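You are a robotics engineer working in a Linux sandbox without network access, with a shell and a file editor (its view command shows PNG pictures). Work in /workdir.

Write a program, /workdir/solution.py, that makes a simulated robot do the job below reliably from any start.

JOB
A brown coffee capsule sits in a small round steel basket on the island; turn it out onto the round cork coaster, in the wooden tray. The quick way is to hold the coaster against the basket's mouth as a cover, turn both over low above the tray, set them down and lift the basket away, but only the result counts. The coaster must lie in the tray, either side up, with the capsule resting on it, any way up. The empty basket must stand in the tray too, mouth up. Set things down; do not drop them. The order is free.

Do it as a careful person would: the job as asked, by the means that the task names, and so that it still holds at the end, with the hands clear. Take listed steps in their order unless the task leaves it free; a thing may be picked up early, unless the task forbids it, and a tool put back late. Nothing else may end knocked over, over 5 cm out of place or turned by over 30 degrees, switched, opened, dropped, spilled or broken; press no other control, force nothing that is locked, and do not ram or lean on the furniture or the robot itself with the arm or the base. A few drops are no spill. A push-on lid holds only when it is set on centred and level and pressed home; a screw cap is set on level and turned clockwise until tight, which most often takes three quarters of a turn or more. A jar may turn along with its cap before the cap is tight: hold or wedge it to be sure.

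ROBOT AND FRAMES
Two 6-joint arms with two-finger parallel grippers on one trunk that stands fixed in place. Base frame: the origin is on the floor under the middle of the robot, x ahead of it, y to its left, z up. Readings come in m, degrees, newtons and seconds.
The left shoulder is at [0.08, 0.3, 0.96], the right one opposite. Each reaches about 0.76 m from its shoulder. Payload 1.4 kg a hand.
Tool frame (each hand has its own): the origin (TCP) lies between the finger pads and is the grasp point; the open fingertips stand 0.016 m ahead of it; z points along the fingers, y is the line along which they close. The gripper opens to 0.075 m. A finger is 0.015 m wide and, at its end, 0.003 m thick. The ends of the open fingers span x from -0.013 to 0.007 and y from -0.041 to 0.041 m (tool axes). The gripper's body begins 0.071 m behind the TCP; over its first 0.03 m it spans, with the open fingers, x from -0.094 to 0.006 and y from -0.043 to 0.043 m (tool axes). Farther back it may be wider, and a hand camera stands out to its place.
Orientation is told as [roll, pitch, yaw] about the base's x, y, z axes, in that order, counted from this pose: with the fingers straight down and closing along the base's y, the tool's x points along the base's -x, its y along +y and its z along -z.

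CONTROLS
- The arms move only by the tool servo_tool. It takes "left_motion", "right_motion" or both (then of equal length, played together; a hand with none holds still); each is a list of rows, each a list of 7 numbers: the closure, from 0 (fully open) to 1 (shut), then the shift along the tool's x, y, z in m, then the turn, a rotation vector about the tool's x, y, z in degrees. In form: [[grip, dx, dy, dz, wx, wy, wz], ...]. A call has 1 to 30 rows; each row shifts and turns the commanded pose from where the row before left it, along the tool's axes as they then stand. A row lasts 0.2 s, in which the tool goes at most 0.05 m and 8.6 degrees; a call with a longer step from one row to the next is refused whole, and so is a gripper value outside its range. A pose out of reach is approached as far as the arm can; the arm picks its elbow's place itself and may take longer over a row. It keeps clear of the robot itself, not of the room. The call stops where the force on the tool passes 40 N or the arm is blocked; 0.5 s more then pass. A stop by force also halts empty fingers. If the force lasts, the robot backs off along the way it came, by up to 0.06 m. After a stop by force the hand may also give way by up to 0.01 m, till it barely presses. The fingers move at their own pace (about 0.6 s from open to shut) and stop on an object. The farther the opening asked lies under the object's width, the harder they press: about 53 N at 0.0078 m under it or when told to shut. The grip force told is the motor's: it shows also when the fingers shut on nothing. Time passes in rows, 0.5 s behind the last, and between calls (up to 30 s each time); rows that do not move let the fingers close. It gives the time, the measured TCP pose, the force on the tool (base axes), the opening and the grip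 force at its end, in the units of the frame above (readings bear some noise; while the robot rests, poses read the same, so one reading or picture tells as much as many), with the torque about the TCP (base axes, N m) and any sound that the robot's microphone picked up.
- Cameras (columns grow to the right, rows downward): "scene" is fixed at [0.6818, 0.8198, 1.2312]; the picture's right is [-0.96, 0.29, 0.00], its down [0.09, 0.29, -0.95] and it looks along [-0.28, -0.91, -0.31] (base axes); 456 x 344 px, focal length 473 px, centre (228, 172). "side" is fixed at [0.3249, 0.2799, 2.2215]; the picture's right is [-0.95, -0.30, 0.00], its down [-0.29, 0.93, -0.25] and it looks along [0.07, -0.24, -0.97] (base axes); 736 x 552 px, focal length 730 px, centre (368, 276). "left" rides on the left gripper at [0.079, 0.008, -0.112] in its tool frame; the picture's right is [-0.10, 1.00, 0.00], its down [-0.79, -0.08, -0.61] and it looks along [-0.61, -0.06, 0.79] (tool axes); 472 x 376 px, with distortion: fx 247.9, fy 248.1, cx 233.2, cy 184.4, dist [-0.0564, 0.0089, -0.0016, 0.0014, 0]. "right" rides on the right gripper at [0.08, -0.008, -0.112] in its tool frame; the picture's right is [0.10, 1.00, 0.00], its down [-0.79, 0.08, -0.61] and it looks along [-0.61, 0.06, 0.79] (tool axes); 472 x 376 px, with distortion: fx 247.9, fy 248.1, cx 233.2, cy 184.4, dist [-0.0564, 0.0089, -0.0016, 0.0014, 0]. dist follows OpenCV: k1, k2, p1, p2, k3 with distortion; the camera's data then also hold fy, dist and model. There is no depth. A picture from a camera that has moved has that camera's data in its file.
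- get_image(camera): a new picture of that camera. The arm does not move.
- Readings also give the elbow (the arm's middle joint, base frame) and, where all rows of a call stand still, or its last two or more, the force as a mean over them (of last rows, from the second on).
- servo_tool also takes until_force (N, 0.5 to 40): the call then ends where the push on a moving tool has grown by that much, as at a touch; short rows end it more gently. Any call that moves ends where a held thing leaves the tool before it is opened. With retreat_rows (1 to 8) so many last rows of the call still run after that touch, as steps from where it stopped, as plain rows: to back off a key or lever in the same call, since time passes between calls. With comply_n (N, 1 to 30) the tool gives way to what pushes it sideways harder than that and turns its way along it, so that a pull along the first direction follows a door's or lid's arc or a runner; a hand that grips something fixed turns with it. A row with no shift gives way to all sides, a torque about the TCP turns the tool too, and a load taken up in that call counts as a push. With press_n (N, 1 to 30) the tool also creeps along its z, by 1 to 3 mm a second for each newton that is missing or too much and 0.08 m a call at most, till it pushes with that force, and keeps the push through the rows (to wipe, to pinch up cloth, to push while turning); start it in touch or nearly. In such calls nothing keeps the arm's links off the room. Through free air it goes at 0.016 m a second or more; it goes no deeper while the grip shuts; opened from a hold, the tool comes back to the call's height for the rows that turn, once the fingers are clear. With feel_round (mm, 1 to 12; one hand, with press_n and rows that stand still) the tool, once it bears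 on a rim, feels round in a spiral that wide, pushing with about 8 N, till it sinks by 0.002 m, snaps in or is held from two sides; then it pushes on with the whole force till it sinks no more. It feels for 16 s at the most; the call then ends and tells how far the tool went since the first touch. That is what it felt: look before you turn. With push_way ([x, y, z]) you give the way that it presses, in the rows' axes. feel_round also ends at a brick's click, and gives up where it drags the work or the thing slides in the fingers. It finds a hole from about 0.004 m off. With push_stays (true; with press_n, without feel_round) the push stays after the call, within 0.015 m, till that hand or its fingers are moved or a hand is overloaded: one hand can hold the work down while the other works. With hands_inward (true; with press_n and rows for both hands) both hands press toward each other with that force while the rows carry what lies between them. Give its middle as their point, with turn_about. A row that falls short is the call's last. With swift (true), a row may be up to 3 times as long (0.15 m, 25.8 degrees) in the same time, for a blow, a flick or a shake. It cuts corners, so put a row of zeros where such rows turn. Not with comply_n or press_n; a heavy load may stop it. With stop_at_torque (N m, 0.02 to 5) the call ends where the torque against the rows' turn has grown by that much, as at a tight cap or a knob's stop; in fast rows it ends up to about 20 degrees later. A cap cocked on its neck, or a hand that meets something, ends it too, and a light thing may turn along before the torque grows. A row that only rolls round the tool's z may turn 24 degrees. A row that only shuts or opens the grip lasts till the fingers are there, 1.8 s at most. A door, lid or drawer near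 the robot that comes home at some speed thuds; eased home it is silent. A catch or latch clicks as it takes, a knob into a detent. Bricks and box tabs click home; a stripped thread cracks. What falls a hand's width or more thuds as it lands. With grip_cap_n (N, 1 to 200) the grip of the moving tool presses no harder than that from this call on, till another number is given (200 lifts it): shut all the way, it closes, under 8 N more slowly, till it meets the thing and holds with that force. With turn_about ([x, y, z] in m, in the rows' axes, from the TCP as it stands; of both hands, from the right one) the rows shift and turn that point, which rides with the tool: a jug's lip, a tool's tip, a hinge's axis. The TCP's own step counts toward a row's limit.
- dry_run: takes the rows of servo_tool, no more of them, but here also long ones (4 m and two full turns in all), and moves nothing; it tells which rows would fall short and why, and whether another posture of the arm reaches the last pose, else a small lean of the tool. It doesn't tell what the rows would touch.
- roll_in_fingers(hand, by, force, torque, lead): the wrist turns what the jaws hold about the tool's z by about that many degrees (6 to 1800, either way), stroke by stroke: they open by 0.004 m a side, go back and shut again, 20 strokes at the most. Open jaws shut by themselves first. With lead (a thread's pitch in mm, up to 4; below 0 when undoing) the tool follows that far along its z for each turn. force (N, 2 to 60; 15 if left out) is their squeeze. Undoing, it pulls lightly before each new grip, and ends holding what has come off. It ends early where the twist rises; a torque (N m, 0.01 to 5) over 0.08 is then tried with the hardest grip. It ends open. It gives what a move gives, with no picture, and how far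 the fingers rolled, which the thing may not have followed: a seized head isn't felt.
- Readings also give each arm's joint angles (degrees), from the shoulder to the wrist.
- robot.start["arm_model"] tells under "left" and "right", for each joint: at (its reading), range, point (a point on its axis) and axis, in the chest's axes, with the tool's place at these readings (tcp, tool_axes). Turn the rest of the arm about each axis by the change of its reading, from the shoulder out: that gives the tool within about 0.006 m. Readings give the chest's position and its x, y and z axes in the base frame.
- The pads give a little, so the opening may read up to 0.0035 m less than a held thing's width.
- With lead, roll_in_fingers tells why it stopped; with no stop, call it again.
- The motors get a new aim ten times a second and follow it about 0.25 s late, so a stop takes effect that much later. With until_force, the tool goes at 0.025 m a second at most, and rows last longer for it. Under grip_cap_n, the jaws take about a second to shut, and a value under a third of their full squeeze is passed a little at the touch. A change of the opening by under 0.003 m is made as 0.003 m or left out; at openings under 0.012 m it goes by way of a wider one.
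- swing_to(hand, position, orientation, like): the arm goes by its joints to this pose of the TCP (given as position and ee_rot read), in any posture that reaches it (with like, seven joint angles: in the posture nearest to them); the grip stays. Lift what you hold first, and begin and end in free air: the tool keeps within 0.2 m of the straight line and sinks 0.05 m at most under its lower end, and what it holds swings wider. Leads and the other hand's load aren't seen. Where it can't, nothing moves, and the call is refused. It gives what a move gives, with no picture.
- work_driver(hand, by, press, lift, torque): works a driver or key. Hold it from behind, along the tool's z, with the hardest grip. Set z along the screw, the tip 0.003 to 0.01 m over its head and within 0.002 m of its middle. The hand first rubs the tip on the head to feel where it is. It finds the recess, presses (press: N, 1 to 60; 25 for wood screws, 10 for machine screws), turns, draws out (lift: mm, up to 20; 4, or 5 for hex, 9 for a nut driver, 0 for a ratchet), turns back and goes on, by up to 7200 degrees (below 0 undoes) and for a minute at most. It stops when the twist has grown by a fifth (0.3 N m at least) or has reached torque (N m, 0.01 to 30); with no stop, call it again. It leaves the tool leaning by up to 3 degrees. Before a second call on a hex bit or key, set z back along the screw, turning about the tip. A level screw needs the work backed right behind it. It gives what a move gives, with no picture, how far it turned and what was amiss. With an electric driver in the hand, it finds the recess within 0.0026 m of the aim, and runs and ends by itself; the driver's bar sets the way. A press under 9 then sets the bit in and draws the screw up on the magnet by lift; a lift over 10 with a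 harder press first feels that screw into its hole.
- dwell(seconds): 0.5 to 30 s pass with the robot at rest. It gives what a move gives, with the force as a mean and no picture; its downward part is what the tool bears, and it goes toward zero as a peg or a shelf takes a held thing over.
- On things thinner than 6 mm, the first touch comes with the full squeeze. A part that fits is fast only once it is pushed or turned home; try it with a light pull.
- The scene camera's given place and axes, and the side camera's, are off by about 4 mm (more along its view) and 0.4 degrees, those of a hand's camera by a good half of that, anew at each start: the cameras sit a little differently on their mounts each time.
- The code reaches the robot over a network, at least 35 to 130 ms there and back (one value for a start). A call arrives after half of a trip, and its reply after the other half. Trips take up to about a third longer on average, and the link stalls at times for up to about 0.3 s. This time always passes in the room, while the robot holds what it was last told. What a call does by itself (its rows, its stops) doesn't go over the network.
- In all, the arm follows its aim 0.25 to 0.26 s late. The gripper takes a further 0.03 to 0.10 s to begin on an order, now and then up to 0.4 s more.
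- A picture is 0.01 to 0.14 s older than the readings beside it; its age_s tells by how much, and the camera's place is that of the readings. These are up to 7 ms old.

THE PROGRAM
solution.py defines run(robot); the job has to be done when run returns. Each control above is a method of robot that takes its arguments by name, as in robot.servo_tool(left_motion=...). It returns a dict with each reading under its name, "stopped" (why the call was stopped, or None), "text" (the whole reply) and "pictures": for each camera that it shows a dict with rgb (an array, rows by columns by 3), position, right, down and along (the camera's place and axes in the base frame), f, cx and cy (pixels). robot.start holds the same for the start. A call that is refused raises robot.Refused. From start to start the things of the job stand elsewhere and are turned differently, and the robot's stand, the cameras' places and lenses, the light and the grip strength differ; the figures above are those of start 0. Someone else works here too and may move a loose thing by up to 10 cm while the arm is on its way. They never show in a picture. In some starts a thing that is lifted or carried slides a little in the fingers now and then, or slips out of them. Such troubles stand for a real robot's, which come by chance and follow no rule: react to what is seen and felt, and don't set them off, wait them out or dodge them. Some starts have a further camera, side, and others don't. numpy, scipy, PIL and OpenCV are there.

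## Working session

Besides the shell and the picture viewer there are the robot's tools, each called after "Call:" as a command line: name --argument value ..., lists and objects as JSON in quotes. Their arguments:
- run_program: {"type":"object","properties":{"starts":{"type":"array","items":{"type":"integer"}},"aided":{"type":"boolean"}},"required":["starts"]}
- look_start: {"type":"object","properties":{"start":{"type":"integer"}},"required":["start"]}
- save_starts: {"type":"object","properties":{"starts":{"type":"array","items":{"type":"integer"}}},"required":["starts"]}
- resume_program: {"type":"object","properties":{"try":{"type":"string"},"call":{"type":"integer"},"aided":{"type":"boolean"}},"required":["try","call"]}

Start 0 reads:
time_s: 0.0
left_position: [0.3086, 0.299, 0.8857]
left_ee_rot: [0.3, -0.8, -0.6]
left_contact_force: [-0.1, 0.3, -0.1]
left_moment: [-0.01, 0.0, 0.01]
left_width: 0.0749
left_gripper_force: 0.0
left_joint angles: [0.5, 7.8, 0.0, 118.1, 53.3, 90.3, -0.1]
left_elbow: [0.116, 0.299, 1.2219]
right_position: [0.3083, -0.3005, 0.8849]
right_ee_rot: [0.4, -0.7, 0.0]
right_contact_force: [0.1, -1.1, -0.3]
right_moment: [0.01, -0.01, -0.03]
right_width: 0.0749
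right_gripper_force: 0.0
right_joint angles: [-0.3, 7.8, 0.0, 118.3, 53.2, 89.6, -0.3]
right_elbow: [0.116, -0.2999, 1.2222]
chest position: [-0.0001, 0.0, 0.96]
chest axes: [[1.0, 0.0, 0.0], [0.0, 1.0, 0.0], [0.0, 0.0, 1.0]]
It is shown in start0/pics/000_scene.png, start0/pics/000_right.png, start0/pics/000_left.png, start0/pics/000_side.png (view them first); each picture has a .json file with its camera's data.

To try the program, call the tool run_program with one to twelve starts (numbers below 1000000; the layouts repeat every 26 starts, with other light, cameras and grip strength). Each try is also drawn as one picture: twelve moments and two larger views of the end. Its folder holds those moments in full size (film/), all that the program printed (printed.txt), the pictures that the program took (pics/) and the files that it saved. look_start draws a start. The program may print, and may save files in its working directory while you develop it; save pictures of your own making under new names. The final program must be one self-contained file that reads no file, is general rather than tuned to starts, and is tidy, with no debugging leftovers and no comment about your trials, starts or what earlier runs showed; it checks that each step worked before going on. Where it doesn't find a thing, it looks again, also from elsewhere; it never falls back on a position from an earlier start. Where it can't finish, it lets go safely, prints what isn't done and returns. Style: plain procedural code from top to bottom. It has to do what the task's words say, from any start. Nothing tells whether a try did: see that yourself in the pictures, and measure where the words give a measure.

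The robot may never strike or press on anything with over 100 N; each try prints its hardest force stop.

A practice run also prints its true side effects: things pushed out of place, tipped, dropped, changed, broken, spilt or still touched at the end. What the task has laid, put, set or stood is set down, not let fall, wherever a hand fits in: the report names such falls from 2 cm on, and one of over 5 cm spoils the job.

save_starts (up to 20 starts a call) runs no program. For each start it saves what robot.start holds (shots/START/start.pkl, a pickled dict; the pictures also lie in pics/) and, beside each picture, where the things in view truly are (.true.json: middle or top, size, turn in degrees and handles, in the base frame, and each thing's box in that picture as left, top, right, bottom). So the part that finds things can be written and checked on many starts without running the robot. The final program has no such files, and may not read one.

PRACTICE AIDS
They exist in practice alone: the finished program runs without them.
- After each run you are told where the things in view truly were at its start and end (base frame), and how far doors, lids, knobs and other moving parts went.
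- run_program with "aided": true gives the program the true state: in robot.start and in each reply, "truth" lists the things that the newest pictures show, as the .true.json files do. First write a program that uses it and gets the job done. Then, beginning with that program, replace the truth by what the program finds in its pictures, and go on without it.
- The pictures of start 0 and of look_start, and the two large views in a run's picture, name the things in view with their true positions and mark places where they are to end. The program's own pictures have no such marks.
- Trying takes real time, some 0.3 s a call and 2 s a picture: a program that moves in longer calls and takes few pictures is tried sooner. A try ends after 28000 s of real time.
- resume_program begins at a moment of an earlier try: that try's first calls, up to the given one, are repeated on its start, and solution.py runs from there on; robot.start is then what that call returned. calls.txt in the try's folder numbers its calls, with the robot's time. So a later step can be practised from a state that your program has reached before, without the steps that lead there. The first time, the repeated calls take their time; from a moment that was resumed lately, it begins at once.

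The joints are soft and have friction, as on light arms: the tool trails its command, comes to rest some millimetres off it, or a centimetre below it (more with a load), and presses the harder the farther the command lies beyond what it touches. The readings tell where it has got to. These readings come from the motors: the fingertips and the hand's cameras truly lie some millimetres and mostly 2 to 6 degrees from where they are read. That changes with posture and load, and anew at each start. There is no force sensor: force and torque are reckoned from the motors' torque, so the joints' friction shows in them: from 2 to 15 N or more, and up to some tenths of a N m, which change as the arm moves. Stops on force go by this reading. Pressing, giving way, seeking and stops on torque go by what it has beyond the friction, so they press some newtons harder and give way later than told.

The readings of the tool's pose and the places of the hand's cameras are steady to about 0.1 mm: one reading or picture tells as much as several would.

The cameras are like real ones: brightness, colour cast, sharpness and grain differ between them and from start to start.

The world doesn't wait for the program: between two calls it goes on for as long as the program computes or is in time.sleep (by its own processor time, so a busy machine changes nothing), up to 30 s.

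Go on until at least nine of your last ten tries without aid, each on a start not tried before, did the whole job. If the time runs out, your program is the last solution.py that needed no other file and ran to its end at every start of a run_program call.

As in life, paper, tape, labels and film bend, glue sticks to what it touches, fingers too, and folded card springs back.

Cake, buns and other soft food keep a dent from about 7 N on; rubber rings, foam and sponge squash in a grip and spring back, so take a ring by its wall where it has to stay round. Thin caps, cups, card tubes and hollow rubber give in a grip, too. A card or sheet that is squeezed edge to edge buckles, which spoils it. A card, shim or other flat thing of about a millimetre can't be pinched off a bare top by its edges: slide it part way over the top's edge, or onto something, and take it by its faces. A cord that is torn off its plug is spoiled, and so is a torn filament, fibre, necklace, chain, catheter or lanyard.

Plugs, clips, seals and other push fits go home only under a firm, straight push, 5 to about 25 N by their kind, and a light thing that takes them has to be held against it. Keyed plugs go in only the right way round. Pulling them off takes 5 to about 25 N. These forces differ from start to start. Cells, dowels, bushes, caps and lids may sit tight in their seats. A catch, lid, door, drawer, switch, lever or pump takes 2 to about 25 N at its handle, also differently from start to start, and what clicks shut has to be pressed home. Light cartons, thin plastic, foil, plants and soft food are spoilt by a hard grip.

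```bash
cd /workdir; ls -laR . | head -50; for f in start0/pics/*.json; do echo $f; cat $f; echo; done; nproc; python3 -c "import cv2,scipy,numpy,sys;print(cv2.__version__,scipy.__version__,numpy.__version__,sys.version)"
```

```text
.:
total 16
drwxr-xr-x  4 agent agent 4096 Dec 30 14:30 .
drwxr-xr-x 22 root  root  4096 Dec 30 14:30 ..
drwxr-xr-x  2 agent agent 4096 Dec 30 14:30 pics
drwxr-xr-x  3 agent agent 4096 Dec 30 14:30 start0

./pics:
total 8
drwxr-xr-x 2 agent agent 4096 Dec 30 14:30 .
drwxr-xr-x 4 agent agent 4096 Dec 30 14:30 ..

./start0:
total 12
drwxr-xr-x 3 agent agent 4096 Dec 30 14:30 .
drwxr-xr-x 4 agent agent 4096 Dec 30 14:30 ..
drwxr-xr-x 2 agent agent 4096 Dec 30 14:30 pics

./start0/pics:
total 1540
drwxr-xr-x 2 agent agent   4096 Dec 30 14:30 .
drwxr-xr-x 3 agent agent   4096 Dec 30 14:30 ..
-rw-r--r-- 1 agent agent    277 Jan  1  1970 000_left.json
-rw-r--r-- 1 agent agent 227339 Jan  1  1970 000_left.png
-rw-r--r-- 1 agent agent    275 Jan  1  1970 000_right.json
-rw-r--r-- 1 agent agent 286189 Jan  1  1970 000_right.png
-rw-r--r-- 1 agent agent    196 Jan  1  1970 000_scene.json
-rw-r--r-- 1 agent agent 289527 Jan  1  1970 000_scene.png
-rw-r--r-- 1 agent agent    198 Jan  1  1970 000_side.json
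-rw-r--r-- 1 agent agent 743377 Jan  1  1970 000_side.png
start0/pics/000_left.json
{"position": [0.2282, 0.3071, 0.9963], "right": [0.1074, 0.9942, 0.007], "down": [0.7773, -0.0885, 0.6228], "along": [0.6198, -0.0614, -0.7823], "f": 247.9, "cx": 233.2, "cy": 184.4, "fy": 248.1, "dist": [-0.0564, 0.0089, -0.0016, 0.0014, 0], "model": "radial", "age_s": 0.094}
start0/pics/000_right.json
{"position": [0.228, -0.3093, 0.9969], "right": [-0.0976, 0.9952, 0.0044], "down": [0.7789, 0.0736, 0.6228], "along": [0.6196, 0.0641, -0.7824], "f": 247.9, "cx": 233.2, "cy": 184.4, "fy": 248.1, "dist": [-0.0564, 0.0089, -0.0016, 0.0014, 0], "model": "radial", "age_s": 0.1}
start0/pics/000_scene.json
{"position": [0.6818, 0.8198, 1.2312], "right": [-0.9561, 0.293, 0.0], "down": [0.0896, 0.2924, -0.9521], "along": [-0.279, -0.9103, -0.3058], "f": 472.6, "cx": 228.0, "cy": 172.0, "age_s": 0.117}
start0/pics/000_side.json
{"position": [0.3249, 0.2799, 2.2215], "right": [-0.955, -0.2966, 0.0], "down": [-0.2875, 0.9255, -0.2465], "along": [0.0731, -0.2354, -0.9692], "f": 729.8, "cx": 368.0, "cy": 276.0, "age_s": 0.123}
2
4.12.0 1.16.1 2.3.5 3.13.15 (main, Aug  5 2026, 12:25:43) [GCC 15.3.0]
```

View /workdir/start0/pics/000_scene.png

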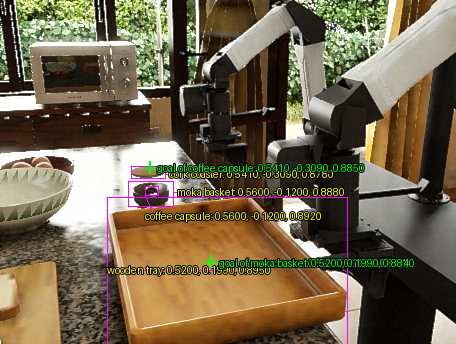

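View /workdir/start0/pics/000_side.png

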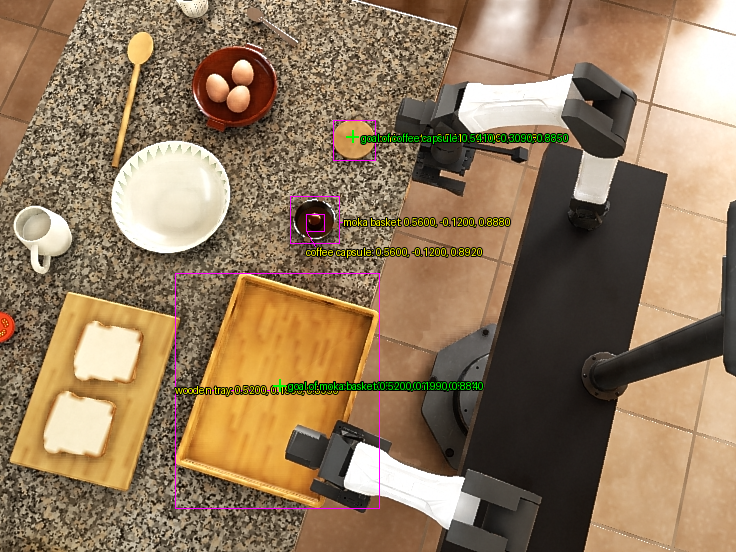

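View /workdir/start0/pics/000_left.png

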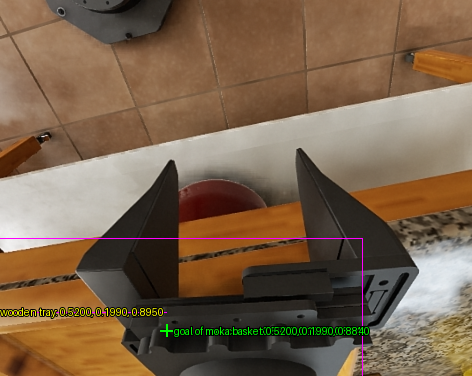

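View /workdir/start0/pics/000_right.png

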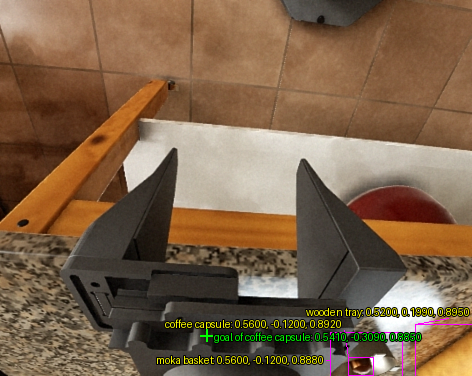

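Call:
save_starts --starts '[0,1,2,3,4,5,6,7,8,9,10,11,12,13,14,15,16,17,18,19]'

```text
shots/0: start.pkl, pics/000_scene.true.json, pics/000_right.true.json, pics/000_left.true.json, pics/000_side.true.json
shots/1: start.pkl, pics/000_scene.true.json, pics/000_right.true.json, pics/000_left.true.json, pics/000_side.true.json
shots/2: start.pkl, pics/000_scene.true.json, pics/000_right.true.json, pics/000_left.true.json, pics/000_side.true.json
shots/3: start.pkl, pics/000_scene.true.json, pics/000_right.true.json, pics/000_left.true.json, pics/000_side.true.json
shots/4: start.pkl, pics/000_scene.true.json, pics/000_right.true.json, pics/000_left.true.json, pics/000_side.true.json
shots/5: start.pkl, pics/000_scene.true.json, pics/000_right.true.json, pics/000_left.true.json, pics/000_side.true.json
shots/6: start.pkl, pics/000_scene.true.json, pics/000_right.true.json, pics/000_left.true.json, pics/000_side.true.json
shots/7: start.pkl, pics/000_scene.true.json, pics/000_right.true.json, pics/000_left.true.json, pics/000_side.true.json
shots/8: start.pkl, pics/000_scene.true.json, pics/000_right.true.json, pics/000_left.true.json, pics/000_side.true.json
shots/9: start.pkl, pics/000_scene.true.json, pics/000_right.true.json, pics/000_left.true.json, pics/000_side.true.json
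shots/10: start.pkl, pics/000_scene.true.json, pics/000_right.true.json, pics/000_left.true.json, pics/000_side.true.json
shots/11: start.pkl, pics/000_scene.true.json, pics/000_right.true.json, pics/000_left.true.json, pics/000_side.true.json
shots/12: start.pkl, pics/000_scene.true.json, pics/000_right.true.json, pics/000_left.true.json, pics/000_side.true.json
shots/13: start.pkl, pics/000_scene.true.json, pics/000_right.true.json, pics/000_left.true.json, pics/000_side.true.json
shots/14: start.pkl, pics/000_scene.true.json, pics/000_right.true.json, pics/000_left.true.json, pics/000_side.true.json
shots/15: start.pkl, pics/000_scene.true.json, pics/000_right.true.json, pics/000_left.true.json, pics/000_side.true.json
shots/16: start.pkl, pics/000_scene.true.json, pics/000_right.true.json, pics/000_left.true.json, pics/000_side.true.json
shots/17: start.pkl, pics/000_scene.true.json, pics/000_right.true.json, pics/000_left.true.json, pics/000_side.true.json
shots/18: start.pkl, pics/000_scene.true.json, pics/000_right.true.json, pics/000_left.true.json, pics/000_side.true.json
shots/19: start.pkl, pics/000_scene.true.json, pics/000_right.true.json, pics/000_left.true.json, pics/000_side.true.json
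```

```bash
cd /workdir; ls shots/0 shots/0/pics; cat shots/0/pics/000_side.true.json; echo; cat shots/0/pics/000_scene.true.json; python3 -c "
import pickle,pprint
d=pickle.load(open('shots/0/start.pkl','rb'))
for k,v in d.items():
    if k=='pictures':
        for c,p in v.items(): print(c,{a:(b if a!='rgb' else b.shape) for a,b in p.items()})
    else: print(k); pprint.pprint(v,width=160)
"
```

```text
shots/0:
pics
start.pkl

shots/0/pics:
000_left.json
000_left.png
000_left.true.json
000_right.json
000_right.png
000_right.true.json
000_scene.json
000_scene.png
000_scene.true.json
000_side.json
000_side.png
000_side.true.json
{"time_s": 0.0, "things": [{"name": "cork coaster", "centre": [0.541, -0.309, 0.878], "size": [0.084, 0.084, 0.007], "yaw": 172.0, "tilt": 0, "foot_top_z": [0.875, 0.882], "box": [333, 120, 375, 160]}, {"name": "wooden tray", "top": [0.52, 0.199, 0.884], "size": [0.33, 0.24], "yaw": -89.0}, {"name": "coffee capsule", "centre": [0.56, -0.12, 0.892], "size": [0.034, 0.034, 0.026], "yaw": -90.0, "tilt": 0, "foot_top_z": [0.879, 0.905], "box": [306, 214, 324, 231]}, {"name": "moka basket", "centre": [0.56, -0.12, 0.888], "size": [0.093, 0.093, 0.027], "yaw": -90.0, "tilt": 0, "foot_top_z": [0.875, 0.902], "box": [290, 196, 339, 243]}, {"name": "wooden tray", "centre": [0.52, 0.199, 0.895], "size": [0.36, 0.27, 0.04], "yaw": -89.0, "tilt": 0, "foot_top_z": [0.875, 0.915], "box": [175, 273, 379, 508]}]}
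{"time_s": 0.0, "things": [{"name": "cork coaster", "centre": [0.541, -0.309, 0.878], "size": [0.084, 0.084, 0.007], "yaw": 172.0, "tilt": 0, "foot_top_z": [0.875, 0.882], "box": [131, 166, 165, 178]}, {"name": "wooden tray", "top": [0.52, 0.199, 0.884], "size": [0.33, 0.24], "yaw": -89.0}, {"name": "coffee capsule", "centre": [0.56, -0.12, 0.892], "size": [0.034, 0.034, 0.026], "yaw": -90.0, "tilt": 0, "foot_top_z": [0.879, 0.905], "box": [145, 186, 158, 195]}, {"name": "moka basket", "centre": [0.56, -0.12, 0.888], "size": [0.093, 0.093, 0.027], "yaw": -90.0, "tilt": 0, "foot_top_z": [0.875, 0.902], "box": [128, 181, 173, 206]}, {"name": "wooden tray", "centre": [0.52, 0.199, 0.895], "size": [0.36, 0.27, 0.04], "yaw": -89.0, "tilt": 0, "foot_top_z": [0.875, 0.915], "box": [107, 197, 347, 344]}]}stopped
None
text
('time_s: 0.0\n'
 'left_position: [0.3086, 0.299, 0.8857]\n'
 'left_ee_rot: [0.3, -0.8, -0.6]\n'
 'left_contact_force: [-0.1, 0.3, -0.1]\n'
 'left_moment: [-0.01, 0.0, 0.01]\n'
 'left_width: 0.0749\n'
 'left_gripper_force: 0.0\n'
 'left_joint angles: [0.5, 7.8, 0.0, 118.1, 53.3, 90.3, -0.1]\n'
 'left_elbow: [0.116, 0.299, 1.2219]\n'
 'right_position: [0.3083, -0.3005, 0.8849]\n'
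 'right_ee_rot: [0.4, -0.7, 0.0]\n'
 'right_contact_force: [0.1, -1.1, -0.3]\n'
 'right_moment: [0.01, -0.01, -0.03]\n'
 'right_width: 0.0749\n'
 'right_gripper_force: 0.0\n'
 'right_joint angles: [-0.3, 7.8, 0.0, 118.3, 53.2, 89.6, -0.3]\n'
 'right_elbow: [0.116, -0.2999, 1.2222]\n'
 'chest position: [-0.0001, 0.0, 0.96]\n'
 'chest axes: [[1.0, 0.0, 0.0], [0.0, 1.0, 0.0], [0.0, 0.0, 1.0]]')
time_s
0.0
left_position
[0.3086, 0.299, 0.8857]
left_ee_rot
[0.3, -0.8, -0.6]
left_contact_force
[-0.1, 0.3, -0.1]
left_moment
[-0.01, 0.0, 0.01]
left_width
0.0749
left_gripper_force
0.0
left_joint angles
[0.5, 7.8, 0.0, 118.1, 53.3, 90.3, -0.1]
left_elbow
[0.116, 0.299, 1.2219]
right_position
[0.3083, -0.3005, 0.8849]
right_ee_rot
[0.4, -0.7, 0.0]
right_contact_force
[0.1, -1.1, -0.3]
right_moment
[0.01, -0.01, -0.03]
right_width
0.0749
right_gripper_force
0.0
right_joint angles
[-0.3, 7.8, 0.0, 118.3, 53.2, 89.6, -0.3]
right_elbow
[0.116, -0.2999, 1.2222]
chest position
[-0.0001, 0.0, 0.96]
chest axes
[[1.0, 0.0, 0.0], [0.0, 1.0, 0.0], [0.0, 0.0, 1.0]]
scene {'position': array([0.6818, 0.8198, 1.2312]), 'right': array([-0.9561,  0.293 ,  0.    ]), 'down': array([ 0.0896,  0.2924, -0.9521]), 'along': array([-0.279 , -0.9103, -0.3058]), 'f': 472.6, 'cx': 228.0, 'cy': 172.0, 'age_s': 0.117, 'rgb': (344, 456, 3)}
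right {'position': array([ 0.228 , -0.3093,  0.9969]), 'right': array([-0.0976,  0.9952,  0.0044]), 'down': array([0.7789, 0.0736, 0.6228]), 'along': array([ 0.6196,  0.0641, -0.7824]), 'f': 247.9, 'cx': 233.2, 'cy': 184.4, 'fy': 248.1, 'dist': array([-0.0564,  0.0089, -0.0016,  0.0014,  0.    ]), 'model': 'radial', 'age_s': 0.1, 'rgb': (376, 472, 3)}
left {'position': array([0.2282, 0.3071, 0.9963]), 'right': array([0.1074, 0.9942, 0.007 ]), 'down': array([ 0.7773, -0.0885,  0.6228]), 'along': array([ 0.6198, -0.0614, -0.7823]), 'f': 247.9, 'cx': 233.2, 'cy': 184.4, 'fy': 248.1, 'dist': array([-0.0564,  0.0089, -0.0016,  0.0014,  0.    ]), 'model': 'radial', 'age_s': 0.094, 'rgb': (376, 472, 3)}
side {'position': array([0.3249, 0.2799, 2.2215]), 'right': array([-0.955 , -0.2966,  0.    ]), 'down': array([-0.2875,  0.9255, -0.2465]), 'along': array([ 0.0731, -0.2354, -0.9692]), 'f': 729.8, 'cx': 368.0, 'cy': 276.0, 'age_s': 0.123, 'rgb': (552, 736, 3)}
arm_model
{'left': {'at': [0.5, 7.77, 0.0, 118.12, 53.33, 90.35, -0.06],
          'axis': [[0.0, 0.0, -1.0],
                   [0.0088, 1.0, 0.0],
                   [0.0, 0.0, 0.0],
                   [0.0088, 1.0, 0.0],
                   [0.0088, 1.0, 0.0],
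                   [0.9999, -0.0088, 0.0136],
                   [-0.0136, -0.0059, 0.9999]],
          'point': [[0.06, 0.3, -0.0409],
                    [0.08, 0.2998, 0.0],
                    [0.08, 0.2998, 0.0],
                    [0.1157, 0.2995, 0.2616],
                    [0.3494, 0.2974, 0.1665],
                    [0.3898, 0.2971, 0.0931],
                    [0.3508, 0.2977, 0.0573]],
          'range': [[-148.0, 173.0], [-88.0, 118.0], [0.0, 0.0], [2.0, 175.0], [-88.0, 88.0], [2.0, 178.0], [-118.0, 118.0]],
          'slides': [False, False, False, False, False, False, False],
          'tcp': [0.3086, 0.2989, -0.0743],
          'tool_axes': [[-0.9999, 0.0098, -0.0135], [0.0098, 0.9999, 0.006], [0.0136, 0.0059, -0.9999]]},
 'right': {'at': [-0.28, 7.83, 0.0, 118.27, 53.18, 89.64, -0.29],
           'axis': [[0.0, 0.0, 1.0],
                    [0.0048, 1.0, 0.0],
                    [0.0, 0.0, 0.0],
                    [0.0048, 1.0, 0.0],
                    [0.0048, 1.0, 0.0],
                    [-0.9999, 0.0048, -0.0125],
                    [0.0126, 0.0062, -0.9999]],
           'point': [[0.06, -0.3, -0.0409],
                     [0.08, -0.3001, 0.0],
                     [0.08, -0.3001, 0.0],
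                     [0.116, -0.3002, 0.2615],
                     [0.3493, -0.3014, 0.1657],
                     [0.3897, -0.3016, 0.0922],
                     [0.3506, -0.3012, 0.0564]],
           'range': [[-148.0, 173.0], [-88.0, 118.0], [0.0, 0.0], [2.0, 175.0], [-88.0, 88.0], [2.0, 178.0], [-118.0, 118.0]],
           'slides': [False, False, False, False, False, False, False],
           'tcp': [0.3083, -0.3004, -0.0752],
           'tool_axes': [[-0.9999, -0.0003, -0.0126], [-0.0004, 1.0, 0.0062], [0.0126, 0.0062, -0.9999]]}}
```

Call:
save_starts --starts '[20,21,22,23,24,25,26,27,28,29,30,31,32,33,34,35,36,37,38,39]'

```text
shots/20: start.pkl, pics/000_scene.true.json, pics/000_right.true.json, pics/000_left.true.json, pics/000_side.true.json
shots/21: start.pkl, pics/000_scene.true.json, pics/000_right.true.json, pics/000_left.true.json, pics/000_side.true.json
shots/22: start.pkl, pics/000_scene.true.json, pics/000_right.true.json, pics/000_left.true.json, pics/000_side.true.json
shots/23: start.pkl, pics/000_scene.true.json, pics/000_right.true.json, pics/000_left.true.json, pics/000_side.true.json
shots/24: start.pkl, pics/000_scene.true.json, pics/000_right.true.json, pics/000_left.true.json, pics/000_side.true.json
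shots/25: start.pkl, pics/000_scene.true.json, pics/000_right.true.json, pics/000_left.true.json, pics/000_side.true.json
shots/26: start.pkl, pics/000_scene.true.json, pics/000_right.true.json, pics/000_left.true.json, pics/000_side.true.json
shots/27: start.pkl, pics/000_scene.true.json, pics/000_right.true.json, pics/000_left.true.json, pics/000_side.true.json
shots/28: start.pkl, pics/000_scene.true.json, pics/000_right.true.json, pics/000_left.true.json, pics/000_side.true.json
shots/29: start.pkl, pics/000_scene.true.json, pics/000_right.true.json, pics/000_left.true.json, pics/000_side.true.json
shots/30: start.pkl, pics/000_scene.true.json, pics/000_right.true.json, pics/000_left.true.json, pics/000_side.true.json
shots/31: start.pkl, pics/000_scene.true.json, pics/000_right.true.json, pics/000_left.true.json, pics/000_side.true.json
shots/32: start.pkl, pics/000_scene.true.json, pics/000_right.true.json, pics/000_left.true.json, pics/000_side.true.json
shots/33: start.pkl, pics/000_scene.true.json, pics/000_right.true.json, pics/000_left.true.json, pics/000_side.true.json
shots/34: start.pkl, pics/000_scene.true.json, pics/000_right.true.json, pics/000_left.true.json, pics/000_side.true.json
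shots/35: start.pkl, pics/000_scene.true.json, pics/000_right.true.json, pics/000_left.true.json, pics/000_side.true.json
shots/36: start.pkl, pics/000_scene.true.json, pics/000_right.true.json, pics/000_left.true.json, pics/000_side.true.json
shots/37: start.pkl, pics/000_scene.true.json, pics/000_right.true.json, pics/000_left.true.json, pics/000_side.true.json
shots/38: start.pkl, pics/000_scene.true.json, pics/000_right.true.json, pics/000_left.true.json, pics/000_side.true.json
shots/39: start.pkl, pics/000_scene.true.json, pics/000_right.true.json, pics/000_left.true.json, pics/000_side.true.json
```

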